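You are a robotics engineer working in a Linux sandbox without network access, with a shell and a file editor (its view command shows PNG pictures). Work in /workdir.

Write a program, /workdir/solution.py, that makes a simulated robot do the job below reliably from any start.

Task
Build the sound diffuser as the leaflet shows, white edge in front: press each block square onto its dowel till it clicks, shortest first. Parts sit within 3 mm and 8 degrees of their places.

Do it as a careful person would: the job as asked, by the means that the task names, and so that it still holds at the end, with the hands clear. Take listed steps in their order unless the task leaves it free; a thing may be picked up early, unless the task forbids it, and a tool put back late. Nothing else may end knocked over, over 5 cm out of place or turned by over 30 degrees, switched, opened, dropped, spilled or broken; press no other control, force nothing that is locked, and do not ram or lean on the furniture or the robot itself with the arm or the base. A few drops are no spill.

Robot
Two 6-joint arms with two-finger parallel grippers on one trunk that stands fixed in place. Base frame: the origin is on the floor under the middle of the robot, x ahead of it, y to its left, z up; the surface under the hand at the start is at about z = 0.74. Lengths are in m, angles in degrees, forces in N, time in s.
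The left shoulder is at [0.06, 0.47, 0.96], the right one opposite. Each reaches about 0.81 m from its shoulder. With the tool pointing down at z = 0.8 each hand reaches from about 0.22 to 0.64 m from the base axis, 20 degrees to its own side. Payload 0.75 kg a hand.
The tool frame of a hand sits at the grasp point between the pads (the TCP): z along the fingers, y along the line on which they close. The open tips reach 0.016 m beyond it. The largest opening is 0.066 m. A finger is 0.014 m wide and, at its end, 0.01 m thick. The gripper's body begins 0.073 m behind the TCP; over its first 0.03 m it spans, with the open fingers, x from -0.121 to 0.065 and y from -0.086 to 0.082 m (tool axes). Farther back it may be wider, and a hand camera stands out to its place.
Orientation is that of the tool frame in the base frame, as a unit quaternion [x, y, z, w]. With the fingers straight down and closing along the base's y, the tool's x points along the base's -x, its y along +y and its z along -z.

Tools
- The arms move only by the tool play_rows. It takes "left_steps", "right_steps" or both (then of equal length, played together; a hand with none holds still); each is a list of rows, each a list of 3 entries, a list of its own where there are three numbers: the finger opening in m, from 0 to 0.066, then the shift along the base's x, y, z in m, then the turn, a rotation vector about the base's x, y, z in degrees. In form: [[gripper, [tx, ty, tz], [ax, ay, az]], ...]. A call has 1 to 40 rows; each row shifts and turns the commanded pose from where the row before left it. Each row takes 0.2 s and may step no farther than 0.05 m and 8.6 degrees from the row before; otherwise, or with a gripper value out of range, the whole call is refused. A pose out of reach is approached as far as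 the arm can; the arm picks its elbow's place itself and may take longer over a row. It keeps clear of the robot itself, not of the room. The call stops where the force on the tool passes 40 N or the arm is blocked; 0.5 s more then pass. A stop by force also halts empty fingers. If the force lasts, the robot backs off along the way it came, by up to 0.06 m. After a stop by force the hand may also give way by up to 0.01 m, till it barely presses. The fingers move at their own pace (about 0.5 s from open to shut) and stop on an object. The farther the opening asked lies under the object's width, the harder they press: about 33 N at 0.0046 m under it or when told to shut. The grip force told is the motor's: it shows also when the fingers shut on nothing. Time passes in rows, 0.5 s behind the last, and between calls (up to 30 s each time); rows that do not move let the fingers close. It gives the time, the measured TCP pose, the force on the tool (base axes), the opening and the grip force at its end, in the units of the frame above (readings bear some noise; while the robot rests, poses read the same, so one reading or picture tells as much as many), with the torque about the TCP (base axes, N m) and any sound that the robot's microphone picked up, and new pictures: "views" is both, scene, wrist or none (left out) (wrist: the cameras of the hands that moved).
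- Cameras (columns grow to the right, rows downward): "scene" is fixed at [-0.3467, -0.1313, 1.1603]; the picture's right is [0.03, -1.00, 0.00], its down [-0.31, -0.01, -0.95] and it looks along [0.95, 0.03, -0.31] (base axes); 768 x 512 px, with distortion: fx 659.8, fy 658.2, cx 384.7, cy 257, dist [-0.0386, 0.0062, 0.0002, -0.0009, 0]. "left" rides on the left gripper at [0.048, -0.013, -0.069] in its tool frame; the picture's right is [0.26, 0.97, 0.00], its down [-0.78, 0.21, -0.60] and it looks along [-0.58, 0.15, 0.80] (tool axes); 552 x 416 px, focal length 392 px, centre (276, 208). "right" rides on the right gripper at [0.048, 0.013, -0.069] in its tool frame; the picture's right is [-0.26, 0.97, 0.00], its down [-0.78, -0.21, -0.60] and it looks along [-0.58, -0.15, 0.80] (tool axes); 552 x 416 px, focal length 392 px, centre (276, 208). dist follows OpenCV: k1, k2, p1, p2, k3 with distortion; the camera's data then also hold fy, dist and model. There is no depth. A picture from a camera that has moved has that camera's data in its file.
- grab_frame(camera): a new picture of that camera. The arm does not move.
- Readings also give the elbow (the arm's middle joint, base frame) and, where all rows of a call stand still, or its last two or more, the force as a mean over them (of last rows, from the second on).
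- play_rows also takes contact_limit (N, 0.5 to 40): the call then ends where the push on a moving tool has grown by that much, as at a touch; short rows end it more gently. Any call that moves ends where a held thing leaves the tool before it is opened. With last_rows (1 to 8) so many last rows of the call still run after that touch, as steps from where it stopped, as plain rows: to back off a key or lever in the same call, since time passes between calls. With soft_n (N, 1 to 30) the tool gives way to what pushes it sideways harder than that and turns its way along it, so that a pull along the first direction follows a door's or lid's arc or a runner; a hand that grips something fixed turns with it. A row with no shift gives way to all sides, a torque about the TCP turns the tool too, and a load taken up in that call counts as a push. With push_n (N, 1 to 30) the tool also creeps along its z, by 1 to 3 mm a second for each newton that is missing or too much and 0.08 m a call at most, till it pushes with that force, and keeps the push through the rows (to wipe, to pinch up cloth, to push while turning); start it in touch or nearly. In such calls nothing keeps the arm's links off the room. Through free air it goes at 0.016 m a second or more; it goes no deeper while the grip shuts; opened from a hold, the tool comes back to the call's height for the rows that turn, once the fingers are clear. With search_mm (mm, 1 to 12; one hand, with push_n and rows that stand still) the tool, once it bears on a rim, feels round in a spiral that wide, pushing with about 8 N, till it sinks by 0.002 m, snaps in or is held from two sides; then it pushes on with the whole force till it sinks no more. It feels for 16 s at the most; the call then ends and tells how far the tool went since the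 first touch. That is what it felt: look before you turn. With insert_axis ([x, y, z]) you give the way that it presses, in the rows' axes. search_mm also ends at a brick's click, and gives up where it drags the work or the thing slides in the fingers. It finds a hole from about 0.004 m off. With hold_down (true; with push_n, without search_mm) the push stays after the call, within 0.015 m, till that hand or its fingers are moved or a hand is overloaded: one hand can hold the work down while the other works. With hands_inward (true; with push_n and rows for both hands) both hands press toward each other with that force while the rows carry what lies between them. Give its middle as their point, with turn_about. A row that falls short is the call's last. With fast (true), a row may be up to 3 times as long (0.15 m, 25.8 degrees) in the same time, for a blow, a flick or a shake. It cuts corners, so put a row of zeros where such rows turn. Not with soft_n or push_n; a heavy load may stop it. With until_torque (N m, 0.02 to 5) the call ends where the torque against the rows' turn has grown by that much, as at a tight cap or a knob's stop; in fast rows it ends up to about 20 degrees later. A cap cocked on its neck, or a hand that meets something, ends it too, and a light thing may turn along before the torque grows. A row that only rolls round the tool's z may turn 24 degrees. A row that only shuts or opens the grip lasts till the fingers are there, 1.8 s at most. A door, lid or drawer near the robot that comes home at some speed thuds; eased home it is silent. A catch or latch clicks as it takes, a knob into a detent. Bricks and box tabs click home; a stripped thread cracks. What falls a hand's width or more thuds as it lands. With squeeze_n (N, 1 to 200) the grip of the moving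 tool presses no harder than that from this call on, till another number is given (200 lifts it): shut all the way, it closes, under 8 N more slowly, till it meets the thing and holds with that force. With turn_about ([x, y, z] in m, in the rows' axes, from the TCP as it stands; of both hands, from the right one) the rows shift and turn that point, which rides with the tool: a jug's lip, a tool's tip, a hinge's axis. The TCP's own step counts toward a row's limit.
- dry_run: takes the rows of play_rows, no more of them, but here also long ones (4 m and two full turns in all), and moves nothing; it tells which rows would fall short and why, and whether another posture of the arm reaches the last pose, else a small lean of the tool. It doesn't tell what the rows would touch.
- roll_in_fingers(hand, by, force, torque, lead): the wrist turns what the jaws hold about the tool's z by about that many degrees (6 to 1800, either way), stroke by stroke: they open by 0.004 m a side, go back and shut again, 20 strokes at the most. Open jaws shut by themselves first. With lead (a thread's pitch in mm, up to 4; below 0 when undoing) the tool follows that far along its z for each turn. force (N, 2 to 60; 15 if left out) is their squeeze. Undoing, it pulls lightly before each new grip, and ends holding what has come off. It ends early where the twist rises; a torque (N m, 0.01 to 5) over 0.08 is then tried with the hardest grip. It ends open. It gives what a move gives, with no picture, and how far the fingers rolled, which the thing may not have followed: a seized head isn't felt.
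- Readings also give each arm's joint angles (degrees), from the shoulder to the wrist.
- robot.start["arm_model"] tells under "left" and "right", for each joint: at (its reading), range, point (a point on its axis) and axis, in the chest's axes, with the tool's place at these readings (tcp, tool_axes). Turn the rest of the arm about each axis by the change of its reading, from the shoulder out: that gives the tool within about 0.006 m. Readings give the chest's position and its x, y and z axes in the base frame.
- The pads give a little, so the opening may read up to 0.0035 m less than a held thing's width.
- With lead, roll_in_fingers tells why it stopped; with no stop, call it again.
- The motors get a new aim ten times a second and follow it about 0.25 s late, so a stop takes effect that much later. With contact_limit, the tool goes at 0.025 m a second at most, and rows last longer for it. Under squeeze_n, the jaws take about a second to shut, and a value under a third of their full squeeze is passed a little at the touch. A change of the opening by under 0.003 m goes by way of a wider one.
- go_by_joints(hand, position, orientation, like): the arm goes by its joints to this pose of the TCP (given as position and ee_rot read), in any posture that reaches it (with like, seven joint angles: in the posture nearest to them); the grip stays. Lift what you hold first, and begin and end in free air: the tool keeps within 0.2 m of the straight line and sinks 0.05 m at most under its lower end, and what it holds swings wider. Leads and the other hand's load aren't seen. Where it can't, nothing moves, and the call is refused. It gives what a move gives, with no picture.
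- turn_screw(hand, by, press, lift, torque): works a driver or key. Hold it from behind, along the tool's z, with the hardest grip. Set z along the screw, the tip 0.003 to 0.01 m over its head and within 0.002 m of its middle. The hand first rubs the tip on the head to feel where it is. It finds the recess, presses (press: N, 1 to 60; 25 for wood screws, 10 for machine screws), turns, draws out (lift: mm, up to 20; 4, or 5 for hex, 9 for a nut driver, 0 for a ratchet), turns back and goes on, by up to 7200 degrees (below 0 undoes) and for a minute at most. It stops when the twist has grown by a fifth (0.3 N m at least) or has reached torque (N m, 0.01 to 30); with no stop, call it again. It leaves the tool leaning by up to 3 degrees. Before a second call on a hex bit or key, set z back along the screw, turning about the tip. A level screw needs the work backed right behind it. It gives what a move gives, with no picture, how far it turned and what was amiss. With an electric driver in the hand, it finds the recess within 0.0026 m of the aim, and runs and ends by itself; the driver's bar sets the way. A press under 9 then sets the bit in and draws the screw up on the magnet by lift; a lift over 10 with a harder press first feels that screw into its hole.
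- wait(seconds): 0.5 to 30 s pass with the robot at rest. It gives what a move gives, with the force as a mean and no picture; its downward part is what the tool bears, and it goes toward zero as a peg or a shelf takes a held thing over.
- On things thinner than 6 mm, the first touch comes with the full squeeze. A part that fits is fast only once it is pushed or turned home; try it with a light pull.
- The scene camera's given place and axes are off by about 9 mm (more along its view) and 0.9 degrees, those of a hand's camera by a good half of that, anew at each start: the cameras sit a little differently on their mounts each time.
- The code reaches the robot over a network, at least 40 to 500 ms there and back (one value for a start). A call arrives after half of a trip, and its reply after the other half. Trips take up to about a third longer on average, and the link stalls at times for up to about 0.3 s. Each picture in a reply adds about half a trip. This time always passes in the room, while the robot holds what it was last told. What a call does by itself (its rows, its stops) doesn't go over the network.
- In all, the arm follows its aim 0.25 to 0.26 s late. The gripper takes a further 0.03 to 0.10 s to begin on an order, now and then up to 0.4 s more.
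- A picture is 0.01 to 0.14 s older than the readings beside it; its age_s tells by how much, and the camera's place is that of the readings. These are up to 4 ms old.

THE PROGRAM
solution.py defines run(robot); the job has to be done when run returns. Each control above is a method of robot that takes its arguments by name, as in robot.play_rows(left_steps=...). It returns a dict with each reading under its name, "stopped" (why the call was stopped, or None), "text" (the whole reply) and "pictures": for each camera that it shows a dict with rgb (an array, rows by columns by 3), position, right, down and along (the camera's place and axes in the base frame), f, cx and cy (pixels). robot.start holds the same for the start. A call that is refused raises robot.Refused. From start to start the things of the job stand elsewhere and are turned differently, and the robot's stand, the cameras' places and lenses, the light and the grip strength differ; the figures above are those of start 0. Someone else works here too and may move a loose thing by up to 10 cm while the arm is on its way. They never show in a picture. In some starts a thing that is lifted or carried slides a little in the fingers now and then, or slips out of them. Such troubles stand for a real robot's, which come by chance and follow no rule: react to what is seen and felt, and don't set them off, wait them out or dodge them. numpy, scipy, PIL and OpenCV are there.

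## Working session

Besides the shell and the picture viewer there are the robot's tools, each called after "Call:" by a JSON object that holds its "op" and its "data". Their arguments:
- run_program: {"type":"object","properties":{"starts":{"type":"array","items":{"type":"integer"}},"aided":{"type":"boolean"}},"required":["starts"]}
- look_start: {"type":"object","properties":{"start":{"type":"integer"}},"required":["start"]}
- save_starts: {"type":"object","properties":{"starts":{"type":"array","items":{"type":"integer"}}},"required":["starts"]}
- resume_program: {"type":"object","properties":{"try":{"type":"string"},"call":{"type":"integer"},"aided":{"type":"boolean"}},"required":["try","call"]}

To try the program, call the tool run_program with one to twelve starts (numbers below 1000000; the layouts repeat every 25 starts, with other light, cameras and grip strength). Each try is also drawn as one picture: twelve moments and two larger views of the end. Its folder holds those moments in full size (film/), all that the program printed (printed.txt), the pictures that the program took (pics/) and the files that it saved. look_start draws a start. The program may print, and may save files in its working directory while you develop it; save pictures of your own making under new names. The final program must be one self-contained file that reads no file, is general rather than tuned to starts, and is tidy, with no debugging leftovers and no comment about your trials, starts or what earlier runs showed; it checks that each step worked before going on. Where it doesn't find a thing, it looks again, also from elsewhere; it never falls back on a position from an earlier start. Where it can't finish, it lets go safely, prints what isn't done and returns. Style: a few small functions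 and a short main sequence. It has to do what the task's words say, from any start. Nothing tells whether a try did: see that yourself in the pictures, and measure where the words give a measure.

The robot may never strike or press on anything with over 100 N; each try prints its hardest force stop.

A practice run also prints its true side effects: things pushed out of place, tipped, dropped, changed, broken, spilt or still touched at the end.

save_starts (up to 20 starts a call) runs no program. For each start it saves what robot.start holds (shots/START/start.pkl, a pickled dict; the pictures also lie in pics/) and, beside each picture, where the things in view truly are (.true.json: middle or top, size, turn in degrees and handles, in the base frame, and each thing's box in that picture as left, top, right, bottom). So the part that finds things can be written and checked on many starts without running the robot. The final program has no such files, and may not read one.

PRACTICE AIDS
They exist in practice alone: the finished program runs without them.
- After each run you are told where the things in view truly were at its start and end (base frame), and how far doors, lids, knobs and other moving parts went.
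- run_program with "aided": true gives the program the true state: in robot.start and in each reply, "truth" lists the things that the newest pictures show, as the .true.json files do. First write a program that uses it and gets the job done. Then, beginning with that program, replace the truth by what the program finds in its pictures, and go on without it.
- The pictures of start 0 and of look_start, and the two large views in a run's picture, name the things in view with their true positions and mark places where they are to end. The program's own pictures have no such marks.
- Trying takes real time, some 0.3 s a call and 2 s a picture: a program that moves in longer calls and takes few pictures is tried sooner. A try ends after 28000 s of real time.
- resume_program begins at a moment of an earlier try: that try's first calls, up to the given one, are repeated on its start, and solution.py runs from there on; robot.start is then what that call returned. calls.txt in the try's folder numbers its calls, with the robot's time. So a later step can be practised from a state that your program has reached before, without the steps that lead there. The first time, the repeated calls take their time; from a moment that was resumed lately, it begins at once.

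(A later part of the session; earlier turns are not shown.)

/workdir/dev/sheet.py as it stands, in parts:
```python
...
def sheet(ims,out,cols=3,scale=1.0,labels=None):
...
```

Call:
{"op": "run_program", "data": {"starts": [506,508,516,521,505,507,510,512,514,519,523,524]}}

```text
start 506: the program ran to its end; ended at 921 s after 510 calls; force stops 0; side effects: none; picture: runs/036_start506/film.png
truly, at the start (base frame, m): diffuser base middle [0.611, -0.168, 0.761], turned -34.0 degrees; low block middle [0.341, 0.071, 0.774], turned -47.0 degrees; short block middle [0.29, 0.023, 0.761], turned -47.0 degrees; tall block middle [0.391, 0.118, 0.786], turned -47.0 degrees; short block middle [0.338, -0.027, 0.761], turned -47.0 degrees; long block middle [0.441, 0.165, 0.799], turned -47.0 degrees; low block middle [0.388, 0.02, 0.774], turned -47.0 degrees; long block middle [0.488, 0.115, 0.799], turned -47.0 degrees; short block middle [0.385, -0.077, 0.761], turned -47.0 degrees; tall block middle [0.438, 0.068, 0.786], turned -47.0 degrees; long block middle [0.536, 0.065, 0.799], turned -47.0 degrees; tall block middle [0.485, 0.017, 0.786], turned -47.0 degrees; tall block middle [0.533, -0.033, 0.786], turned -47.0 degrees; low block middle [0.435, -0.03, 0.774], turned -47.0 degrees; short block middle [0.432, -0.127, 0.761], turned -47.0 degrees; low block middle [0.482, -0.08, 0.774], turned -47.0 degrees
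truly, at the end (base frame, m): diffuser base middle [0.611, -0.169, 0.761], turned -34.0 degrees; low block middle [0.694, -0.152, 0.793], turned -33.0 degrees; short block middle [0.561, -0.207, 0.781], turned -124.0 degrees; tall block middle [0.595, -0.23, 0.806], turned -34.0 degrees; short block middle [0.628, -0.252, 0.781], turned -34.0 degrees; long block middle [0.55, -0.152, 0.818], turned -34.0 degrees; low block middle [0.628, -0.108, 0.793], turned -34.0 degrees; long block middle [0.65, -0.219, 0.818], turned -33.0 degrees; short block middle [0.572, -0.119, 0.781], turned -34.0 degrees; tall block middle [0.606, -0.141, 0.806], turned -34.0 degrees; long block middle [0.639, -0.163, 0.818], turned -34.0 degrees; tall block middle [0.672, -0.185, 0.806], turned -34.0 degrees; tall block middle [0.595, -0.085, 0.806], turned -34.0 degrees; low block middle [0.528, -0.185, 0.793], turned -34.0 degrees; short block middle [0.661, -0.13, 0.781], turned -124.0 degrees; low block middle [0.617, -0.196, 0.793], turned -34.0 degrees
15 of 15 blocks are pressed on.

start 508: the program ran to its end; ended at 1203 s after 658 calls; force stops 0; side effects: none; picture: runs/036_start508/film.png
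truly, at the start (base frame, m): diffuser base middle [0.634, -0.081, 0.761], turned -33.0 degrees; low block middle [0.375, 0.17, 0.774], turned -44.0 degrees; short block middle [0.327, 0.121, 0.761], turned -44.0 degrees; tall block middle [0.423, 0.22, 0.786], turned -44.0 degrees; short block middle [0.376, 0.073, 0.761], turned -44.0 degrees; long block middle [0.472, 0.269, 0.799], turned -44.0 degrees; low block middle [0.424, 0.122, 0.774], turned -44.0 degrees; long block middle [0.521, 0.221, 0.799], turned -44.0 degrees; short block middle [0.425, 0.024, 0.761], turned -44.0 degrees; tall block middle [0.473, 0.171, 0.786], turned -44.0 degrees; long block middle [0.57, 0.172, 0.799], turned -44.0 degrees; tall block middle [0.522, 0.123, 0.786], turned -44.0 degrees; tall block middle [0.571, 0.075, 0.786], turned -44.0 degrees; low block middle [0.474, 0.074, 0.774], turned -44.0 degrees; short block middle [0.475, -0.024, 0.761], turned -44.0 degrees; low block middle [0.523, 0.025, 0.774], turned -44.0 degrees
truly, at the end (base frame, m): diffuser base middle [0.604, -0.114, 0.761], turned -42.0 degrees; low block middle [0.52, -0.118, 0.793], turned -132.0 degrees; short block middle [0.549, -0.145, 0.781], turned -132.0 degrees; tall block middle [0.662, -0.14, 0.806], turned -133.0 degrees; short block middle [0.66, -0.084, 0.781], turned -43.0 degrees; long block middle [0.547, -0.089, 0.818], turned -43.0 degrees; low block middle [0.689, -0.111, 0.793], turned -43.0 degrees; long block middle [0.633, -0.113, 0.818], turned -43.0 degrees; short block middle [0.608, -0.199, 0.781], turned -43.0 degrees; tall block middle [0.579, -0.172, 0.806], turned -132.0 degrees; long block middle [0.635, -0.17, 0.818], turned -43.0 degrees; tall block middle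 [0.603, -0.086, 0.806], turned -132.0 degrees; tall block middle [0.601, -0.03, 0.806], turned -42.0 degrees; low block middle [0.606, -0.143, 0.793], turned -43.0 degrees; short block middle [0.574, -0.059, 0.781], turned -43.0 degrees; low block middle [0.63, -0.057, 0.793], turned -43.0 degrees
15 of 15 blocks are pressed on.

start 516: the program ran to its end; ended at 1420 s after 716 calls; force stops 0; side effects: none; picture: runs/036_start516/film.png
truly, at the start (base frame, m): diffuser base middle [0.599, -0.045, 0.761], turned -34.0 degrees; low block middle [0.345, 0.219, 0.774], turned -47.0 degrees; short block middle [0.295, 0.172, 0.761], turned -47.0 degrees; tall block middle [0.396, 0.266, 0.786], turned -47.0 degrees; short block middle [0.342, 0.121, 0.761], turned -47.0 degrees; long block middle [0.447, 0.312, 0.799], turned -47.0 degrees; low block middle [0.392, 0.168, 0.774], turned -47.0 degrees; long block middle [0.494, 0.262, 0.799], turned -47.0 degrees; short block middle [0.388, 0.071, 0.761], turned -47.0 degrees; tall block middle [0.443, 0.215, 0.786], turned -47.0 degrees; long block middle [0.54, 0.211, 0.799], turned -47.0 degrees; tall block middle [0.49, 0.164, 0.786], turned -47.0 degrees; tall block middle [0.537, 0.114, 0.786], turned -47.0 degrees; low block middle [0.439, 0.117, 0.774], turned -47.0 degrees; short block middle [0.435, 0.02, 0.761], turned -47.0 degrees; low block middle [0.486, 0.067, 0.774], turned -47.0 degrees
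truly, at the end (base frame, m): diffuser base middle [0.568, -0.075, 0.761], turned -42.0 degrees; low block middle [0.484, -0.08, 0.793], turned -131.0 degrees; short block middle [0.513, -0.107, 0.781], turned -131.0 degrees; tall block middle [0.626, -0.1, 0.806], turned -132.0 degrees; short block middle [0.573, -0.16, 0.781], turned -42.0 degrees; long block middle [0.51, -0.05, 0.818], turned -42.0 degrees; low block middle [0.653, -0.07, 0.793], turned -42.0 degrees; long block middle [0.6, -0.13, 0.818], turned -42.0 degrees; short block middle [0.623, -0.043, 0.781], turned -42.0 degrees; tall block middle [0.567, -0.047, 0.806], turned -132.0 degrees; long block middle [0.596, -0.073, 0.818], turned -42.0 degrees; tall block middle [0.543, -0.133, 0.806], turned -132.0 degrees; tall block middle [0.563, 0.01, 0.806], turned -42.0 degrees; low block middle [0.57, -0.103, 0.793], turned -42.0 degrees; short block middle [0.537, -0.02, 0.781], turned -42.0 degrees; low block middle [0.593, -0.017, 0.793], turned -42.0 degrees
Trouble: the block is not in the fingers
15 of 15 blocks are pressed on.

start 521: the program ran to its end; ended at 1414 s after 813 calls; force stops 0; side effects: none; picture: runs/036_start521/film.png
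truly, at the start (base frame, m): diffuser base middle [0.593, -0.046, 0.761], turned -50.0 degrees; low block middle [0.373, 0.236, 0.774], turned -45.0 degrees; short block middle [0.324, 0.187, 0.761], turned -45.0 degrees; tall block middle [0.421, 0.285, 0.786], turned -45.0 degrees; short block middle [0.373, 0.139, 0.761], turned -45.0 degrees; long block middle [0.47, 0.334, 0.799], turned -45.0 degrees; low block middle [0.421, 0.187, 0.774], turned -45.0 degrees; long block middle [0.519, 0.285, 0.799], turned -45.0 degrees; short block middle [0.402, 0.081, 0.761], turned 43.0 degrees; tall block middle [0.47, 0.236, 0.786], turned -45.0 degrees; long block middle [0.568, 0.236, 0.799], turned -45.0 degrees; tall block middle [0.519, 0.187, 0.786], turned -45.0 degrees; tall block middle [0.568, 0.139, 0.786], turned -45.0 degrees; low block middle [0.47, 0.139, 0.774], turned -45.0 degrees; short block middle [0.47, 0.041, 0.761], turned -45.0 degrees; low block middle [0.519, 0.09, 0.774], turned -45.0 degrees
truly, at the end (base frame, m): diffuser base middle [0.568, -0.072, 0.761], turned -53.0 degrees; low block middle [0.564, -0.1, 0.793], turned -144.0 degrees; short block middle [0.508, -0.092, 0.781], turned -53.0 degrees; tall block middle [0.62, -0.108, 0.806], turned -144.0 degrees; short block middle [0.556, -0.156, 0.781], turned -54.0 degrees; long block middle [0.588, -0.132, 0.818], turned -54.0 degrees; low block middle [0.484, -0.059, 0.793], turned -144.0 degrees; long block middle [0.517, -0.036, 0.818], turned -53.0 degrees; short block middle [0.549, -0.012, 0.781], turned 37.0 degrees; tall block middle [0.572, -0.044, 0.806], turned -144.0 degrees; long block middle [0.596, -0.076, 0.818], turned -54.0 degrees; tall block middle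 [0.532, -0.124, 0.806], turned -143.0 degrees; tall block middle [0.581, 0.012, 0.806], turned -53.0 degrees; low block middle [0.605, -0.02, 0.793], turned -54.0 degrees; short block middle [0.628, -0.052, 0.781], turned -53.0 degrees; low block middle [0.652, -0.084, 0.793], turned -54.0 degrees
Trouble: the block is not in the fingers
15 of 15 blocks are pressed on.

start 505: the program ran to its end; ended at 1456 s after 798 calls; force stops 0; side effects: none; picture: runs/036_start505/film.png
truly, at the start (base frame, m): diffuser base middle [0.549, -0.02, 0.761], turned -41.0 degrees; low block middle [0.302, 0.236, 0.774], turned -45.0 degrees; short block middle [0.253, 0.187, 0.761], turned -45.0 degrees; tall block middle [0.351, 0.285, 0.786], turned -45.0 degrees; short block middle [0.302, 0.139, 0.761], turned -45.0 degrees; long block middle [0.4, 0.334, 0.799], turned -45.0 degrees; low block middle [0.351, 0.187, 0.774], turned -45.0 degrees; long block middle [0.448, 0.285, 0.799], turned -45.0 degrees; short block middle [0.351, 0.09, 0.761], turned -45.0 degrees; tall block middle [0.4, 0.236, 0.786], turned -45.0 degrees; long block middle [0.497, 0.236, 0.799], turned -45.0 degrees; tall block middle [0.448, 0.187, 0.786], turned -45.0 degrees; tall block middle [0.497, 0.139, 0.786], turned -45.0 degrees; low block middle [0.4, 0.139, 0.774], turned -45.0 degrees; short block middle [0.4, 0.041, 0.761], turned -45.0 degrees; low block middle [0.448, 0.09, 0.774], turned -45.0 degrees
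truly, at the end (base frame, m): diffuser base middle [0.529, -0.04, 0.761], turned -44.0 degrees; low block middle [0.444, -0.042, 0.793], turned -134.0 degrees; short block middle [0.473, -0.07, 0.781], turned 47.0 degrees; tall block middle [0.586, -0.067, 0.806], turned -134.0 degrees; short block middle [0.531, -0.125, 0.781], turned -44.0 degrees; long block middle [0.471, -0.013, 0.818], turned -44.0 degrees; low block middle [0.529, -0.068, 0.793], turned -134.0 degrees; long block middle [0.558, -0.096, 0.818], turned -44.0 degrees; short block middle [0.499, 0.016, 0.781], turned -46.0 degrees; tall block middle [0.528, -0.012, 0.806], turned -134.0 degrees; long block middle [0.557, -0.039, 0.818], turned -44.0 degrees; tall block middle [0.502, -0.097, 0.806], turned -134.0 degrees; tall block middle [0.527, 0.045, 0.806], turned -44.0 degrees; low block middle [0.556, 0.017, 0.793], turned -44.0 degrees; short block middle [0.585, -0.01, 0.781], turned -44.0 degrees; low block middle [0.613, -0.038, 0.793], turned -44.0 degrees
15 of 15 blocks are pressed on.

start 507: the program ran to its end; ended at 1219 s after 598 calls; force stops 0; side effects: none; picture: runs/036_start507/film.png
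truly, at the start (base frame, m): diffuser base middle [0.554, -0.149, 0.761], turned -49.0 degrees; low block middle [0.337, 0.13, 0.774], turned -45.0 degrees; short block middle [0.289, 0.081, 0.761], turned -45.0 degrees; tall block middle [0.386, 0.179, 0.786], turned -45.0 degrees; short block middle [0.337, 0.033, 0.761], turned -45.0 degrees; long block middle [0.435, 0.228, 0.799], turned -45.0 degrees; low block middle [0.386, 0.081, 0.774], turned -45.0 degrees; long block middle [0.484, 0.179, 0.799], turned -45.0 degrees; short block middle [0.386, -0.016, 0.761], turned -45.0 degrees; tall block middle [0.435, 0.13, 0.786], turned -45.0 degrees; long block middle [0.532, 0.13, 0.799], turned -45.0 degrees; tall block middle [0.484, 0.081, 0.786], turned -45.0 degrees; tall block middle [0.532, 0.033, 0.786], turned -45.0 degrees; low block middle [0.435, 0.033, 0.774], turned -45.0 degrees; short block middle [0.431, -0.057, 0.761], turned 71.0 degrees; low block middle [0.484, -0.016, 0.774], turned -45.0 degrees
truly, at the end (base frame, m): diffuser base middle [0.554, -0.149, 0.761], turned -49.0 degrees; low block middle [0.586, -0.094, 0.793], turned -49.0 degrees; short block middle [0.529, -0.09, 0.781], turned -49.0 degrees; tall block middle [0.521, -0.203, 0.806], turned -140.0 degrees; short block middle [0.612, -0.124, 0.781], turned -50.0 degrees; long block middle [0.499, -0.116, 0.818], turned -49.0 degrees; low block middle [0.638, -0.154, 0.793], turned -50.0 degrees; long block middle [0.578, -0.207, 0.818], turned -49.0 degrees; short block middle [0.495, -0.173, 0.781], turned -139.0 degrees; tall block middle [0.556, -0.12, 0.806], turned -139.0 degrees; long block middle [0.582, -0.15, 0.818], turned -49.0 degrees; tall block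 middle [0.608, -0.181, 0.806], turned -50.0 degrees; tall block middle [0.559, -0.064, 0.806], turned -49.0 degrees; low block middle [0.469, -0.143, 0.793], turned -49.0 degrees; short block middle [0.548, -0.233, 0.781], turned 131.0 degrees; low block middle [0.552, -0.177, 0.793], turned -49.0 degrees
15 of 15 blocks are pressed on.

start 510: the program ran to its end; ended at 965 s after 519 calls; force stops 0; side effects: none; picture: runs/036_start510/film.png
truly, at the start (base frame, m): diffuser base middle [0.555, -0.228, 0.761], turned -47.0 degrees; low block middle [0.337, 0.059, 0.774], turned -45.0 degrees; short block middle [0.288, 0.011, 0.761], turned -45.0 degrees; tall block middle [0.386, 0.108, 0.786], turned -45.0 degrees; short block middle [0.337, -0.038, 0.761], turned -45.0 degrees; long block middle [0.435, 0.157, 0.799], turned -45.0 degrees; low block middle [0.386, 0.011, 0.774], turned -45.0 degrees; long block middle [0.484, 0.108, 0.799], turned -45.0 degrees; short block middle [0.386, -0.087, 0.761], turned -45.0 degrees; tall block middle [0.435, 0.059, 0.786], turned -45.0 degrees; long block middle [0.532, 0.059, 0.799], turned -45.0 degrees; tall block middle [0.484, 0.011, 0.786], turned -45.0 degrees; tall block middle [0.532, -0.038, 0.786], turned -45.0 degrees; low block middle [0.435, -0.038, 0.774], turned -45.0 degrees; short block middle [0.435, -0.136, 0.761], turned -45.0 degrees; low block middle [0.484, -0.087, 0.774], turned -45.0 degrees
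truly, at the end (base frame, m): diffuser base middle [0.555, -0.228, 0.761], turned -47.0 degrees; low block middle [0.47, -0.225, 0.793], turned -47.0 degrees; short block middle [0.498, -0.254, 0.781], turned -137.0 degrees; tall block middle [0.525, -0.284, 0.806], turned -47.0 degrees; short block middle [0.552, -0.313, 0.781], turned -47.0 degrees; long block middle [0.499, -0.198, 0.818], turned -46.0 degrees; low block middle [0.554, -0.256, 0.793], turned -47.0 degrees; long block middle [0.582, -0.286, 0.818], turned -46.0 degrees; short block middle [0.529, -0.171, 0.781], turned -47.0 degrees; tall block middle [0.556, -0.2, 0.806], turned -47.0 degrees; long block middle [0.583, -0.229, 0.818], turned -46.0 degrees; tall block middle [0.611, -0.258, 0.806], turned -47.0 degrees; tall block middle [0.558, -0.143, 0.806], turned -46.0 degrees; low block middle [0.585, -0.172, 0.793], turned -47.0 degrees; short block middle [0.613, -0.202, 0.781], turned -47.0 degrees; low block middle [0.64, -0.231, 0.793], turned -47.0 degrees
Trouble: a short block is not where it was
Trouble: the block is not in the fingers
15 of 15 blocks are pressed on.

start 512: the program ran to its end; ended at 1267 s after 703 calls; force stops 0; side effects: none; picture: runs/036_start512/film.png
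truly, at the start (base frame, m): diffuser base middle [0.546, -0.076, 0.761], turned -48.0 degrees; low block middle [0.337, 0.201, 0.774], turned -45.0 degrees; short block middle [0.289, 0.152, 0.761], turned -45.0 degrees; tall block middle [0.386, 0.25, 0.786], turned -45.0 degrees; short block middle [0.337, 0.103, 0.761], turned -45.0 degrees; long block middle [0.435, 0.298, 0.799], turned -45.0 degrees; low block middle [0.386, 0.152, 0.774], turned -45.0 degrees; long block middle [0.484, 0.25, 0.799], turned -45.0 degrees; short block middle [0.386, 0.054, 0.761], turned -45.0 degrees; tall block middle [0.435, 0.201, 0.786], turned -45.0 degrees; long block middle [0.532, 0.201, 0.799], turned -45.0 degrees; tall block middle [0.484, 0.152, 0.786], turned -45.0 degrees; tall block middle [0.532, 0.103, 0.786], turned -45.0 degrees; low block middle [0.435, 0.103, 0.774], turned -45.0 degrees; short block middle [0.435, 0.006, 0.761], turned -45.0 degrees; low block middle [0.484, 0.054, 0.774], turned -45.0 degrees
truly, at the end (base frame, m): diffuser base middle [0.545, -0.076, 0.761], turned -48.0 degrees; low block middle [0.46, -0.072, 0.793], turned -138.0 degrees; short block middle [0.487, -0.101, 0.781], turned -138.0 degrees; tall block middle [0.6, -0.108, 0.806], turned -138.0 degrees; short block middle [0.541, -0.161, 0.781], turned -48.0 degrees; long block middle [0.57, -0.134, 0.818], turned -48.0 degrees; low block middle [0.544, -0.104, 0.793], turned -138.0 degrees; long block middle [0.573, -0.078, 0.818], turned -48.0 degrees; short block middle [0.603, -0.051, 0.781], turned -48.0 degrees; tall block middle [0.514, -0.131, 0.806], turned -139.0 degrees; long block middle [0.49, -0.045, 0.818], turned -48.0 degrees; tall block middle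 [0.547, -0.048, 0.806], turned -138.0 degrees; tall block middle [0.55, 0.009, 0.806], turned -48.0 degrees; low block middle [0.577, -0.021, 0.793], turned -48.0 degrees; short block middle [0.52, -0.018, 0.781], turned -48.0 degrees; low block middle [0.63, -0.081, 0.793], turned -48.0 degrees
15 of 15 blocks are pressed on.

start 514: the program ran to its end; ended at 1296 s after 725 calls; force stops 0; side effects: none; picture: runs/036_start514/film.png
truly, at the start (base frame, m): diffuser base middle [0.54, -0.032, 0.761], turned -35.0 degrees; low block middle [0.302, 0.236, 0.774], turned -45.0 degrees; short block middle [0.253, 0.187, 0.761], turned -45.0 degrees; tall block middle [0.351, 0.285, 0.786], turned -45.0 degrees; short block middle [0.302, 0.139, 0.761], turned -45.0 degrees; long block middle [0.4, 0.334, 0.799], turned -45.0 degrees; low block middle [0.351, 0.187, 0.774], turned -45.0 degrees; long block middle [0.448, 0.285, 0.799], turned -45.0 degrees; short block middle [0.351, 0.09, 0.761], turned -45.0 degrees; tall block middle [0.4, 0.236, 0.786], turned -45.0 degrees; long block middle [0.497, 0.236, 0.799], turned -45.0 degrees; tall block middle [0.448, 0.187, 0.786], turned -45.0 degrees; tall block middle [0.497, 0.139, 0.786], turned -45.0 degrees; low block middle [0.4, 0.139, 0.774], turned -45.0 degrees; short block middle [0.412, 0.04, 0.761], turned 134.0 degrees; low block middle [0.448, 0.09, 0.774], turned -45.0 degrees
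truly, at the end (base frame, m): diffuser base middle [0.542, -0.032, 0.761], turned -35.0 degrees; low block middle [0.458, -0.047, 0.793], turned -125.0 degrees; short block middle [0.491, -0.07, 0.781], turned 55.0 degrees; tall block middle [0.602, -0.05, 0.806], turned -125.0 degrees; short block middle [0.556, -0.116, 0.781], turned -35.0 degrees; long block middle [0.481, -0.014, 0.818], turned -36.0 degrees; low block middle [0.546, -0.06, 0.793], turned -125.0 degrees; long block middle [0.579, -0.083, 0.818], turned -36.0 degrees; short block middle [0.593, 0.005, 0.781], turned -35.0 degrees; tall block middle [0.537, -0.004, 0.806], turned -126.0 degrees; long block middle [0.569, -0.027, 0.818], turned -36.0 degrees; tall block middle [0.523, -0.093, 0.806], turned -126.0 degrees; tall block middle [0.527, 0.051, 0.806], turned -35.0 degrees; low block middle [0.625, -0.018, 0.793], turned -36.0 degrees; short block middle [0.504, 0.019, 0.781], turned 145.0 degrees; low block middle [0.56, 0.028, 0.793], turned -35.0 degrees
15 of 15 blocks are pressed on.

start 519: the program ran to its end; ended at 985 s after 515 calls; force stops 0; side effects: none; picture: runs/036_start519/film.png
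truly, at the start (base frame, m): diffuser base middle [0.589, -0.196, 0.761], turned -48.0 degrees; low block middle [0.337, 0.059, 0.774], turned -45.0 degrees; short block middle [0.288, 0.011, 0.761], turned -45.0 degrees; tall block middle [0.386, 0.108, 0.786], turned -45.0 degrees; short block middle [0.337, -0.038, 0.761], turned -45.0 degrees; long block middle [0.435, 0.157, 0.799], turned -45.0 degrees; low block middle [0.386, 0.011, 0.774], turned -45.0 degrees; long block middle [0.484, 0.108, 0.799], turned -45.0 degrees; short block middle [0.386, -0.087, 0.761], turned -45.0 degrees; tall block middle [0.435, 0.059, 0.786], turned -45.0 degrees; long block middle [0.532, 0.059, 0.799], turned -45.0 degrees; tall block middle [0.484, 0.011, 0.786], turned -45.0 degrees; tall block middle [0.532, -0.038, 0.786], turned -45.0 degrees; low block middle [0.435, -0.038, 0.774], turned -45.0 degrees; short block middle [0.435, -0.136, 0.761], turned -45.0 degrees; low block middle [0.484, -0.087, 0.774], turned -45.0 degrees
truly, at the end (base frame, m): diffuser base middle [0.589, -0.196, 0.761], turned -48.0 degrees; low block middle [0.504, -0.192, 0.793], turned -49.0 degrees; short block middle [0.53, -0.221, 0.781], turned -138.0 degrees; tall block middle [0.557, -0.251, 0.806], turned -48.0 degrees; short block middle [0.647, -0.171, 0.781], turned -48.0 degrees; long block middle [0.534, -0.165, 0.818], turned -49.0 degrees; low block middle [0.587, -0.225, 0.793], turned -48.0 degrees; long block middle [0.617, -0.198, 0.818], turned -49.0 degrees; short block middle [0.564, -0.138, 0.781], turned -48.0 degrees; tall block middle [0.59, -0.168, 0.806], turned -48.0 degrees; long block middle [0.614, -0.255, 0.818], turned -49.0 degrees; tall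 block middle [0.643, -0.228, 0.806], turned -49.0 degrees; tall block middle [0.593, -0.112, 0.806], turned -48.0 degrees; low block middle [0.673, -0.201, 0.793], turned -49.0 degrees; short block middle [0.584, -0.281, 0.781], turned -49.0 degrees; low block middle [0.62, -0.142, 0.793], turned -48.0 degrees
15 of 15 blocks are pressed on.

start 523: the program ran to its end; ended at 1420 s after 758 calls; force stops 0; side effects: none; picture: runs/036_start523/film.png
truly, at the start (base frame, m): diffuser base middle [0.6, -0.058, 0.761], turned -54.0 degrees; low block middle [0.328, 0.201, 0.774], turned -45.0 degrees; short block middle [0.28, 0.152, 0.761], turned -45.0 degrees; tall block middle [0.377, 0.25, 0.786], turned -45.0 degrees; short block middle [0.328, 0.103, 0.761], turned -45.0 degrees; long block middle [0.426, 0.299, 0.799], turned -45.0 degrees; low block middle [0.377, 0.152, 0.774], turned -45.0 degrees; long block middle [0.474, 0.25, 0.799], turned -45.0 degrees; short block middle [0.377, 0.055, 0.761], turned -45.0 degrees; tall block middle [0.426, 0.201, 0.786], turned -45.0 degrees; long block middle [0.523, 0.201, 0.799], turned -45.0 degrees; tall block middle [0.475, 0.152, 0.786], turned -45.0 degrees; tall block middle [0.524, 0.104, 0.786], turned -45.0 degrees; low block middle [0.426, 0.103, 0.774], turned -45.0 degrees; short block middle [0.421, -0.009, 0.761], turned 102.0 degrees; low block middle [0.475, 0.055, 0.774], turned -45.0 degrees
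truly, at the end (base frame, m): diffuser base middle [0.574, -0.081, 0.761], turned -57.0 degrees; low block middle [0.491, -0.063, 0.793], turned 32.0 degrees; short block middle [0.555, -0.164, 0.781], turned -57.0 degrees; tall block middle [0.58, -0.054, 0.806], turned -148.0 degrees; short block middle [0.512, -0.097, 0.781], turned -58.0 degrees; long block middle [0.589, -0.143, 0.818], turned -58.0 degrees; low block middle [0.567, -0.109, 0.793], turned -59.0 degrees; long block middle [0.524, -0.042, 0.818], turned -58.0 degrees; short block middle [0.558, -0.02, 0.781], turned -58.0 degrees; tall block middle [0.623, -0.121, 0.806], turned -149.0 degrees; long block middle [0.601, -0.088, 0.818], turned -58.0 degrees; tall block middle [0.534, -0.131, 0.806], turned -148.0 degrees; tall block middle [0.592, 0.001, 0.806], turned -57.0 degrees; low block middle [0.656, -0.1, 0.793], turned -57.0 degrees; short block middle [0.635, -0.066, 0.781], turned 32.0 degrees; low block middle [0.613, -0.032, 0.793], turned -58.0 degrees
Trouble: the block is not in the fingers
15 of 15 blocks are pressed on.

start 524: the program ran to its end; ended at 1530 s after 832 calls; force stops 0; side effects: none; picture: runs/036_start524/film.png
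truly, at the start (base frame, m): diffuser base middle [0.568, -0.083, 0.761], turned -39.0 degrees; low block middle [0.337, 0.201, 0.774], turned -45.0 degrees; short block middle [0.289, 0.152, 0.761], turned -45.0 degrees; tall block middle [0.386, 0.25, 0.786], turned -45.0 degrees; short block middle [0.337, 0.103, 0.761], turned -45.0 degrees; long block middle [0.435, 0.298, 0.799], turned -45.0 degrees; low block middle [0.386, 0.152, 0.774], turned -45.0 degrees; long block middle [0.484, 0.25, 0.799], turned -45.0 degrees; short block middle [0.386, 0.054, 0.761], turned -45.0 degrees; tall block middle [0.435, 0.201, 0.786], turned -45.0 degrees; long block middle [0.532, 0.201, 0.799], turned -45.0 degrees; tall block middle [0.484, 0.152, 0.786], turned -45.0 degrees; tall block middle [0.532, 0.103, 0.786], turned -45.0 degrees; low block middle [0.435, 0.103, 0.774], turned -45.0 degrees; short block middle [0.435, 0.006, 0.761], turned -45.0 degrees; low block middle [0.484, 0.054, 0.774], turned -45.0 degrees
truly, at the end (base frame, m): diffuser base middle [0.568, -0.083, 0.761], turned -38.0 degrees; low block middle [0.483, -0.093, 0.793], turned 52.0 degrees; short block middle [0.515, -0.117, 0.781], turned -129.0 degrees; tall block middle [0.627, -0.104, 0.806], turned -129.0 degrees; short block middle [0.577, -0.167, 0.781], turned -38.0 degrees; long block middle [0.508, -0.061, 0.818], turned -39.0 degrees; low block middle [0.652, -0.073, 0.793], turned -39.0 degrees; long block middle [0.602, -0.136, 0.818], turned -38.0 degrees; short block middle [0.62, -0.048, 0.781], turned -38.0 degrees; tall block middle [0.546, -0.142, 0.806], turned -128.0 degrees; long block middle [0.596, -0.079, 0.818], turned -39.0 degrees; tall block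 middle [0.564, -0.055, 0.806], turned -129.0 degrees; tall block middle [0.558, 0.002, 0.806], turned -38.0 degrees; low block middle [0.571, -0.111, 0.793], turned -39.0 degrees; short block middle [0.533, -0.03, 0.781], turned -39.0 degrees; low block middle [0.589, -0.023, 0.793], turned -38.0 degrees
Trouble: a long block doesn't click
15 of 15 blocks are pressed on.
```

```bash
cd /workdir; cat dev/judge2.py; ls runs/036_start506; cat > /tmp/j.txt <<'E'
506;611 -169 -34;694 -152 793 -33;561 -207 781 -124;595 -230 806 -34;628 -252 781 -34;550 -152 818 -34;628 -108 793 -34;650 -219 818 -33;572 -119 781 -34;606 -141 806 -34;639 -163 818 -34;672 -185 806 -34;595 -85 806 -34;528 -185 793 -34;661 -130 781 -124;617 -196 793 -34
508;604 -114 -42;520 -118 793 -132;549 -145 781 -132;662 -140 806 -133;660 -84 781 -43;547 -89 818 -43;689 -111 793 -43;633 -113 818 -43;608 -199 781 -43;579 -172 806 -132;635 -170 818 -43;603 -86 806 -132;601 -30 806 -42;606 -143 793 -43;574 -59 781 -43;630 -57 793 -43
516;568 -75 -42;484 -80 793 -131;513 -107 781 -131;626 -100 806 -132;573 -160 781 -42;510 -50 818 -42;653 -70 793 -42;600 -130 818 -42;623 -43 781 -42;567 -47 806 -132;596 -73 818 -42;543 -133 806 -132;563 10 806 -42;570 -103 793 -42;537 -20 781 -42;593 -17 793 -42
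521;568 -72 -53;564 -100 793 -144;508 -92 781 -53;620 -108 806 -144;556 -156 781 -54;588 -132 818 -54;484 -59 793 -144;517 -36 818 -53;549 -12 781 37;572 -44 806 -144;596 -76 818 -54;532 -124 806 -143;581 12 806 -53;605 -20 793 -54;628 -52 781 -53;652 -84 793 -54
505;529 -40 -44;444 -42 793 -134;473 -70 781 47;586 -67 806 -134;531 -125 781 -44;471 -13 818 -44;529 -68 793 -134;558 -96 818 -44;499 16 781 -46;528 -12 806 -134;557 -39 818 -44;502 -97 806 -134;527 45 806 -44;556 17 793 -44;585 -10 781 -44;613 -38 793 -44
507;554 -149 -49;586 -94 793 -49;529 -90 781 -49;521 -203 806 -140;612 -124 781 -50;499 -116 818 -49;638 -154 793 -50;578 -207 818 -49;495 -173 781 -139;556 -120 806 -139;582 -150 818 -49;608 -181 806 -50;559 -64 806 -49;469 -143 793 -49;548 -233 781 131;552 -177 793 -49
510;555 -228 -47;470 -225 793 -47;498 -254 781 -137;525 -284 806 -47;552 -313 781 -47;499 -198 818 -46;554 -256 793 -47;582 -286 818 -46;529 -171 781 -47;556 -200 806 -47;583 -229 818 -46;611 -258 806 -47;558 -143 806 -46;585 -172 793 -47;613 -202 781 -47;640 -231 793 -47
512;545 -76 -48;460 -72 793 -138;487 -101 781 -138;600 -108 806 -138;541 -161 781 -48;570 -134 818 -48;544 -104 793 -138;573 -78 818 -48;603 -51 781 -48;514 -131 806 -139;490 -45 818 -48;547 -48 806 -138;550 9 806 -48;577 -21 793 -48;520 -18 781 -48;630 -81 793 -48
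514;542 -32 -35;458 -47 793 -125;491 -70 781 55;602 -50 806 -125;556 -116 781 -35;481 -14 818 -36;546 -60 793 -125;579 -83 818 -36;593 5 781 -35;537 -4 806 -126;569 -27 818 -36;523 -93 806 -126;527 51 806 -35;625 -18 793 -36;504 19 781 145;560 28 793 -35
519;589 -196 -48;504 -192 793 -49;530 -221 781 -138;557 -251 806 -48;647 -171 781 -48;534 -165 818 -49;587 -225 793 -48;617 -198 818 -49;564 -138 781 -48;590 -168 806 -48;614 -255 818 -49;643 -228 806 -49;593 -112 806 -48;673 -201 793 -49;584 -281 781 -49;620 -142 793 -48
523;574 -81 -57;491 -63 793 32;555 -164 781 -57;580 -54 806 -148;512 -97 781 -58;589 -143 818 -58;567 -109 793 -59;524 -42 818 -58;558 -20 781 -58;623 -121 806 -149;601 -88 818 -58;534 -131 806 -148;592 1 806 -57;656 -100 793 -57;635 -66 781 32;613 -32 793 -58
524;568 -83 -38;483 -93 793 52;515 -117 781 -129;627 -104 806 -129;577 -167 781 -38;508 -61 818 -39;652 -73 793 -39;602 -136 818 -38;620 -48 781 -38;546 -142 806 -128;596 -79 818 -39;564 -55 806 -129;558 2 806 -38;571 -111 793 -39;533 -30 781 -39;589 -23 793 -38
E
python dev/judge2.py < /tmp/j.txt
```

```text
import sys,numpy as np
PLAN=[l.split() for l in "tall low short low|short tall long tall|long - low long|low short tall short".split('|')]
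Z={781:'short',793:'low',806:'tall',818:'long'}
for line in sys.stdin:
    name,base,*bl=[p.split() for p in line.strip().split(';')]
    bx,by,a=map(float,base);R=np.array([[np.cos(np.radians(a)),np.sin(np.radians(a))],[-np.sin(np.radians(a)),np.cos(np.radians(a))]])
    ok=set();bad=[];wo=wy=0
    for x,y,z,t in (map(float,b) for b in bl):
        p=R@[x-bx,y-by];col,row=int(round(p[0]/40+1.5)),int(round(1.5-p[1]/40))
        off=np.hypot(p[0]-(col-1.5)*40,p[1]-(1.5-row)*40);dy=abs((t-a+45)%90-45);wo=max(wo,off);wy=max(wy,dy)
        if 0<=col<4 and 0<=row<4 and PLAN[row][col]==Z.get(int(z)) and off<3 and dy<=8: ok.add((row,col))
        else: bad.append((x,y,z,t))
    print(name[0],len(ok),'ok; worst %.1f mm %.0f deg'%(wo,wy),bad,[(r,c) for r in range(4) for c in range(4) if PLAN[r][c]!='-' and (r,c) not in ok])
calls.txt
film
film.png
pics
printed.txt
solution.py
506 15 ok; worst 1.0 mm 1 deg [] []
508 15 ok; worst 1.6 mm 1 deg [] []
516 15 ok; worst 0.9 mm 1 deg [] []
521 15 ok; worst 1.2 mm 1 deg [] []
505 15 ok; worst 1.0 mm 2 deg [] []
507 15 ok; worst 1.1 mm 1 deg [] []
510 15 ok; worst 0.9 mm 1 deg [] []
512 15 ok; worst 0.8 mm 1 deg [] []
514 15 ok; worst 1.0 mm 1 deg [] []
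519 15 ok; worst 1.3 mm 1 deg [] []
523 15 ok; worst 1.7 mm 2 deg [] []
524 15 ok; worst 1.4 mm 1 deg [] []
```

View /workdir/runs/036_start524/film.png

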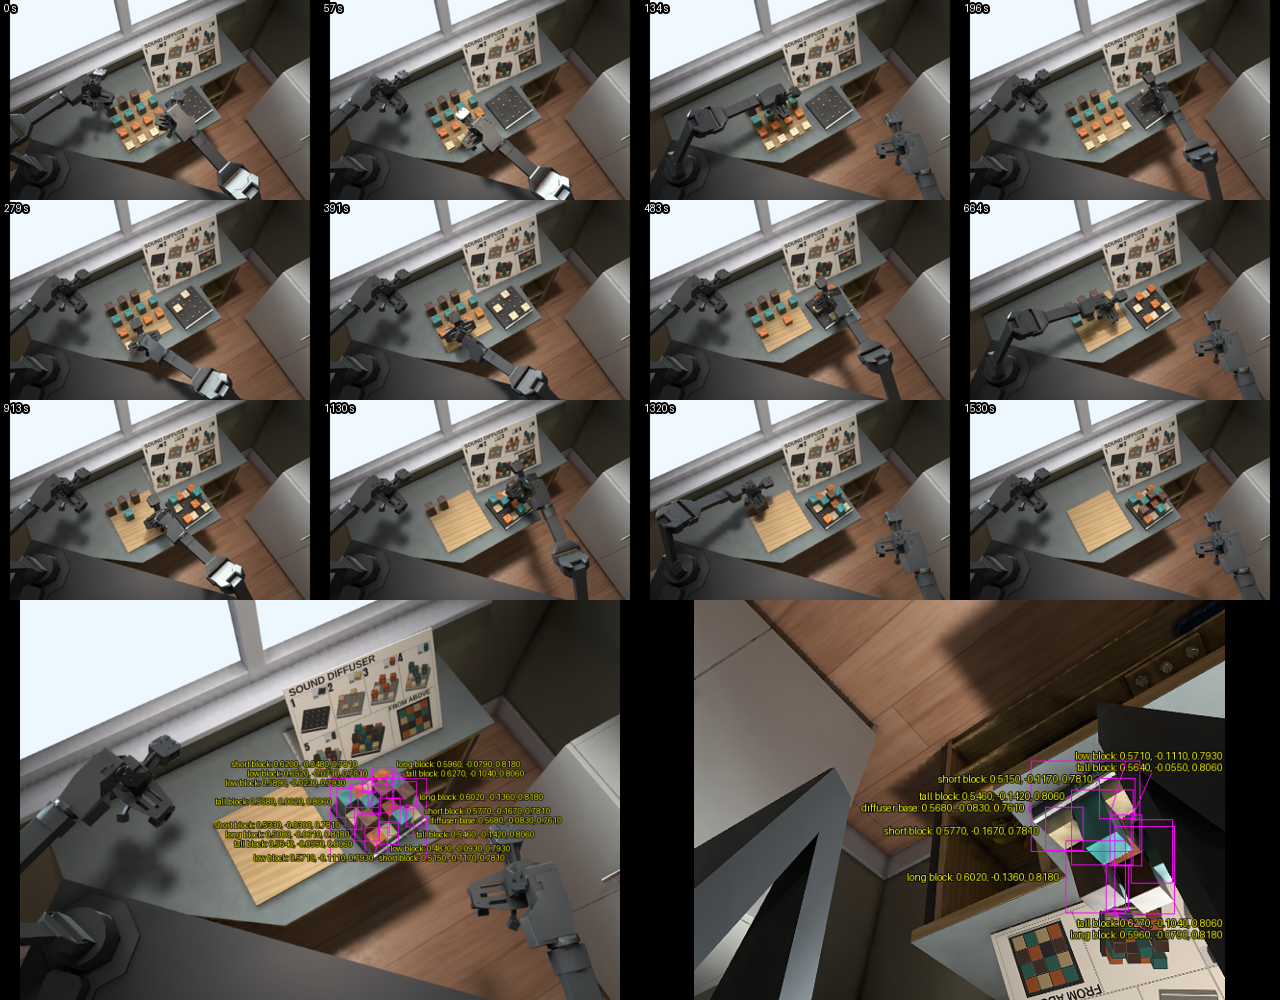

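```bash
cd /workdir; head -c 1200 runs/036_start524/calls.txt; echo; grep -c . runs/036_start524/calls.txt; for s in 506 508 516 521 505 507 510 512 514 519 523 524; do echo $s snap $(grep -ci snap runs/036_start$s/calls.txt) pop $(grep -ci pop runs/036_start$s/calls.txt) thud $(grep -ci thud runs/036_start$s/calls.txt) search $(grep -ci search runs/036_start$s/calls.txt); done; ls runs/036_start524/pics | wc -l; ls runs/036_start524/pics | sed -n 1,6p
```

```text
1 7.8 s play_rows
2 11.4 s play_rows
3 16.2 s play_rows
4 22.2 s play_rows
5 26.9 s play_rows
6 30.9 s play_rows
7 35.5 s play_rows
8 42.0 s play_rows
9 56.6 s play_rows
10 69.4 s play_rows
11 83.4 s play_rows
12 98.8 s play_rows
13 114.2 s play_rows
14 118.0 s play_rows
15 122.9 s play_rows
16 129.0 s play_rows
17 133.9 s play_rows
18 138.9 s play_rows
19 144.0 s play_rows
20 150.2 s play_rows
21 154.4 s play_rows
22 159.0 s play_rows
23 160.5 s play_rows
24 165.5 s play_rows
25 171.7 s play_rows
26 172.8 s play_rows
27 173.7 s play_rows
28 175.4 s play_rows
29 178.1 s play_rows
30 179.1 s play_rows
31 180.0 s play_rows
32 180.9 s play_rows
33 182.1 s play_rows
34 183.4 s play_rows
35 184.5 s play_rows
36 185.6 s play_rows
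37 187.2 s play_rows
38 191.6 s play_rows
39 192.7 s play_rows
40 194.0 s play_rows
41 195.5 s play_rows
42 198.3 s play_rows
43 199.5 s play_rows
44 200.6 s play_rows
45 201.7 s play_rows
46 202.9 s play_rows
47 204.0 s play_rows
48 204.9 s play_rows
49 206.4 s play_rows
50 208.1 s play_rows
51 211.3 s play_rows
52 212.8 s play_rows
53 216.9 s play_rows
54 224.0 s play_rows
55 225.1 s play_rows
56 226.1 s play_rows
57 227.8 s play_rows
58 230.5 s play_rows
59 2
832
506 snap 0 pop 0 thud 0 search 0
508 snap 0 pop 0 thud 0 search 0
516 snap 0 pop 0 thud 0 search 0
521 snap 0 pop 0 thud 0 search 0
505 snap 0 pop 0 thud 0 search 0
507 snap 0 pop 0 thud 0 search 0
510 snap 0 pop 0 thud 0 search 0
512 snap 0 pop 0 thud 0 search 0
514 snap 0 pop 0 thud 0 search 0
519 snap 0 pop 0 thud 0 search 0
523 snap 0 pop 0 thud 0 search 0
524 snap 0 pop 0 thud 0 search 0
288
000_left.json
000_left.png
000_right.json
000_right.png
000_scene.json
000_scene.png
```

```bash
cd /workdir; cat dev/sheet.py; ls runs/036_start524/pics/*.png | sed 's/.*\///; s/.png//' | tr '\n' ' '; cat runs/036_start524/pics/$(ls runs/036_start524/pics | tail -2 | head -1) | head -c 600
```

```text
import pickle,cv2,numpy as np,sys
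def sheet(ims,out,cols=3,scale=1.0,labels=None):
    ims=[cv2.resize(i,None,fx=scale,fy=scale,interpolation=cv2.INTER_AREA if scale<1 else cv2.INTER_CUBIC).copy() for i in ims]
    h=max(i.shape[0] for i in ims);w=max(i.shape[1] for i in ims)
    rows=(len(ims)+cols-1)//cols
    S=np.zeros((rows*h,cols*w,3),np.uint8)
    for k,i in enumerate(ims):
        if labels: cv2.putText(i,str(labels[k]),(5,18),0,.6,(255,0,0),2)
        S[k//cols*h:k//cols*h+i.shape[0],k%cols*w:k%cols*w+i.shape[1]]=i
    cv2.imwrite(out,S[:,:,::-1],[cv2.IMWRITE_JPEG_QUALITY,90])
if __name__=='__main__':
    L=pickle.load(open(sys.argv[1]+'/log.pkl','rb'))
    cams=sys.argv[2].split(',');ims=[];lab=[]
    lo,hi=(int(sys.argv[3]),int(sys.argv[4])) if len(sys.argv)>4 else (0,9999)
    for k,r in enumerate(L):
        for c in cams:
            if lo<=k<=hi and c in (r.get('pictures') or {}): ims.append(r['pictures'][c]['rgb']);lab.append(f'{k} {c}')
    sheet(ims,'/workdir/v/a.jpg',int(sys.argv[5]) if len(sys.argv)>5 else 3,float(sys.argv[6]) if len(sys.argv)>6 else 1,lab)
000_left 000_right 000_scene 003_right 004_right 006_right 008_right 009_right 011_right 012_right 014_right 016_right 018_right 020_right 024_left 025_left 027_left 028_left 030_left 031_left 033_left 037_right 038_right 043_right 058_right 071_right 072_right 077_right 091_right 104_right 106_right 110_right 125_right 138_right 139_right 143_right 158_right 171_right 172_right 175_right 186_right 196_right 200_right 214_right 215_right 218_right 229_right 245_right 246_right 249_right 260_right 275_left 277_left 291_left 300_right 301_right 305_right 315_right 330_left 331_left 343_left 354_right 355_right 357_right 366_right 376_right 385_right 398_left 400_left 413_left 421_right 422_right 424_right 433_right 445_right 457_left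 459_left 472_left 481_right 482_right 484_right 492_right 506_right 511_right 516_right 523_right 536_left 538_left 550_left 560_right 561_right 563_right 571_right 588_left 590_left 601_left 609_right 610_right 611_right 617_right 624_right 638_right 643_right 650_right 655_right 663_right 668_right 674_right 678_right 684_right 689_right 692_right 700_right 710_right 711_right 712_right 713_right 715_right 716_right 722_right 731_right 750_left 751_left 763_left 772_right 773_right 774_right 780_right 789_right 798_right 804_right 815_right 823_right 829_right 834_right 840_left 841_left 847_left 856_right 857_right 858_right 864_right 881_right 886_right {"position": [0.4702, -0.1398, 0.977], "right": [-0.4995, 0.8623, 0.0832], "down": [0.7134, 0.355, 0.6041], "along": [0.4915, 0.3612, -0.7925], "f": 391.5, "cx": 276.0, "cy": 208.0, "age_s": 0.103}
```

```bash
cd /workdir; python - <<'E'
import sys;sys.path.insert(0,'dev')
from sheet import sheet
import cv2
n=[617,624,638,643,650,655,663,668,674,678,684,689,692,700,716,731]
sheet([cv2.imread(f'runs/036_start524/pics/{k}_right.png')[:,:,::-1] for k in n],'v/a.jpg',4,0.7,n)
E
```

```text
(no output)
```

View /workdir/v/a.jpg

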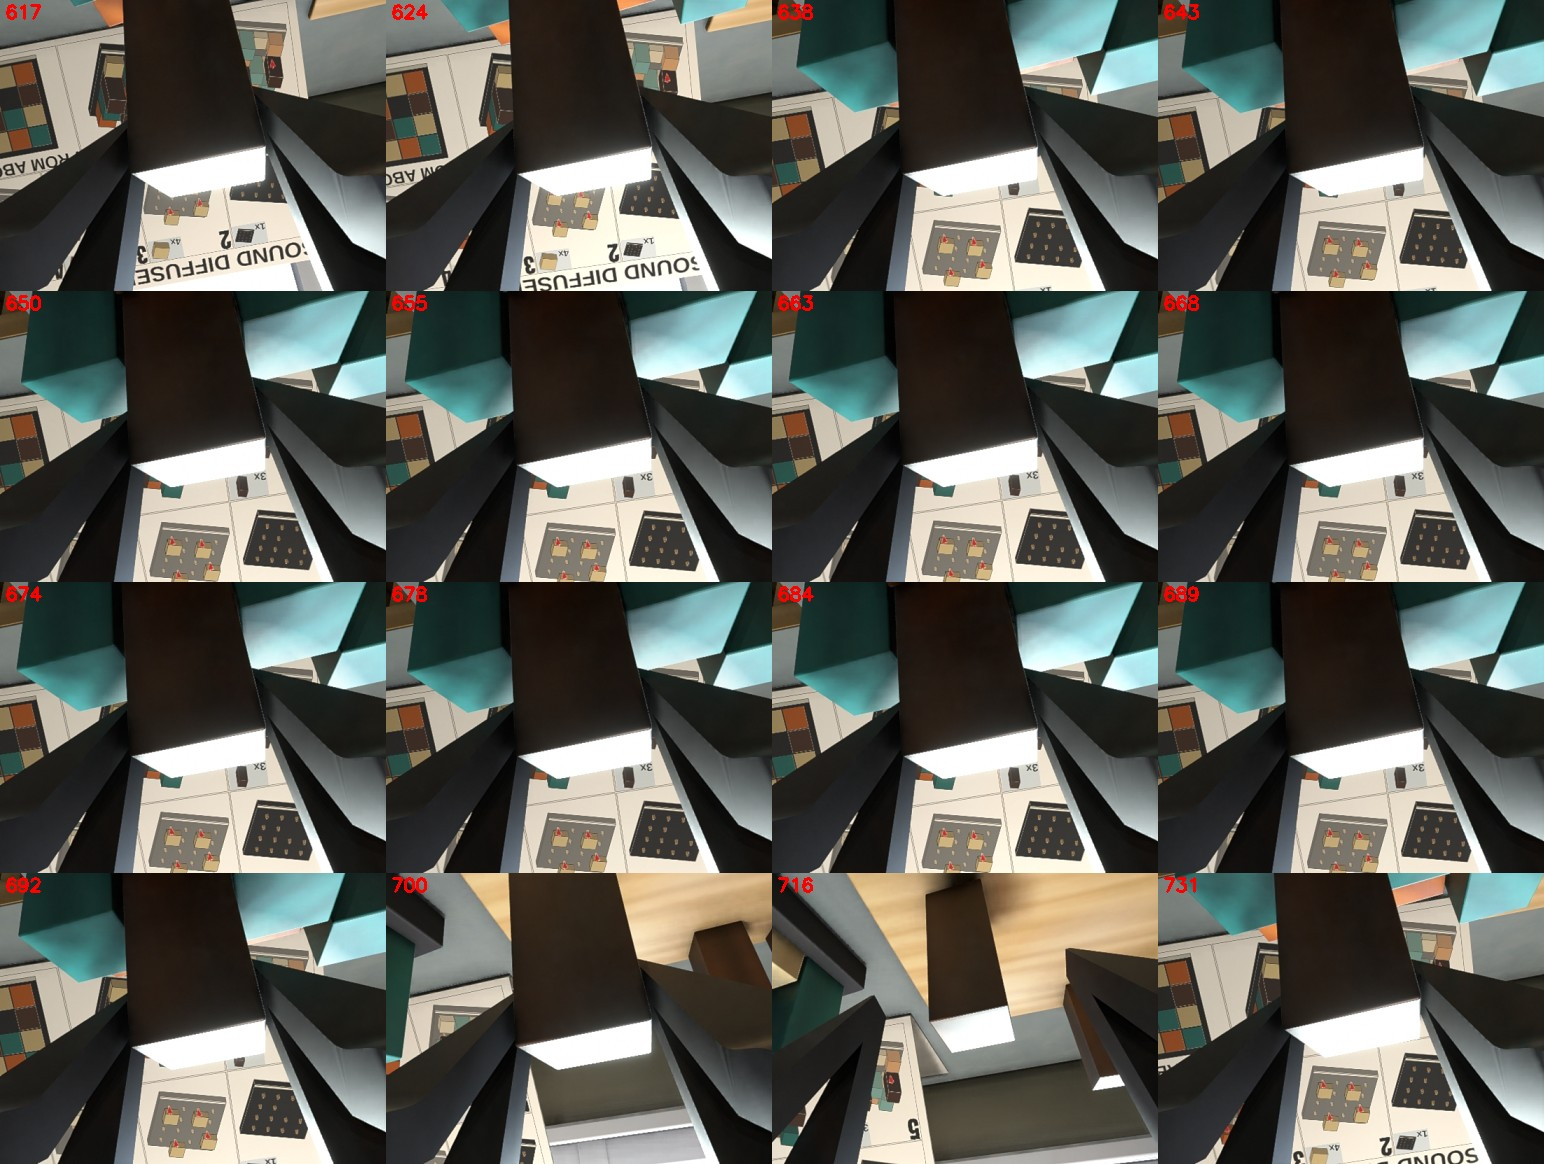

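```bash
cd /workdir; python - <<'E'
import json,numpy as np
for k in [617,624,638,643,650,655,663,668,674,678,684,689,692,722,731]:
    j=json.load(open(f'runs/036_start524/pics/{k}_right.json'));print(k,np.round(np.array(j['position'])*1000,1),j['along'])
E
sed -n '600,700p' runs/036_start524/calls.txt | awk '{printf "%s:%s ",$1,$2}'
```

```text
617 [ 534.7 -137.3  996.3] [0.7164, 0.5829, -0.3836]
624 [ 530.  -138.7  973.9] [0.7375, 0.5693, -0.3634]
638 [ 529.7 -140.2  924.9] [0.739, 0.5618, -0.3719]
643 [ 530.5 -140.7  924.4] [0.735, 0.5667, -0.3722]
650 [ 529.9 -140.9  913.9] [0.7367, 0.5652, -0.3712]
655 [ 530.8 -140.   913.3] [0.737, 0.5643, -0.3721]
663 [ 529.7 -138.9  913.2] [0.7427, 0.5602, -0.3667]
668 [ 529.4 -140.2  913.2] [0.7399, 0.564, -0.3668]
674 [ 530.4 -139.1  914.5] [0.7387, 0.5633, -0.3701]
678 [ 529.1 -139.8  915.3] [0.7381, 0.5602, -0.3758]
684 [ 529.9 -141.5  913. ] [0.736, 0.567, -0.3699]
689 [ 530.2 -139.1  914.1] [0.7381, 0.5619, -0.3735]
692 [ 530.3 -139.4  924.7] [0.7382, 0.5681, -0.3638]
722 [ 534.7 -136.2  999.8] [0.7225, 0.5847, -0.369]
731 [ 531.9 -137.9  951.7] [0.7315, 0.5789, -0.3604]
600:1163.5 601:1165.5 602:1166.6 603:1167.5 604:1168.5 605:1169.4 606:1171.3 607:1172.4 608:1173.5 609:1174.5 610:1175.4 611:1176.5 612:1177.4 613:1178.3 614:1180.3 615:1181.4 616:1182.3 617:1183.2 618:1184.2 619:1186.1 620:1187.2 621:1188.1 622:1189.1 623:1190.0 624:1191.7 625:1193.0 626:1194.0 627:1194.9 628:1196.6 629:1197.7 630:1198.9 631:1199.8 632:1201.0 633:1201.9 634:1203.9 635:1205.2 636:1206.1 637:1207.0 638:1207.9 639:1209.9 640:1211.0 641:1211.9 642:1213.6 643:1214.9 644:1218.5 645:1219.6 646:1220.8 647:1221.9 648:1222.8 649:1224.4 650:1225.5 651:1226.5 652:1227.4 653:1228.3 654:1229.2 655:1230.5 656:1232.0 657:1233.5 658:1235.2 659:1238.8 660:1243.5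 661:1248.5 662:1254.0 663:1258.0 664:1261.7 665:1264.2 666:1265.3 667:1266.6 668:1267.7 669:1269.2 670:1274.0 671:1275.3 672:1276.2 673:1277.2 674:1278.3 675:1279.5 676:1280.6 677:1281.6 678:1282.5 679:1283.4 680:1285.5 681:1286.6 682:1287.5 683:1288.6 684:1289.5 685:1290.5 686:1291.4 687:1292.5 688:1293.6 689:1294.5 690:1295.5 691:1296.4 692:1297.4 693:1298.5 694:1299.5 695:1301.0 696:1302.5 697:1308.1 698:1311.0 699:1314.5 700:1316.7 
```

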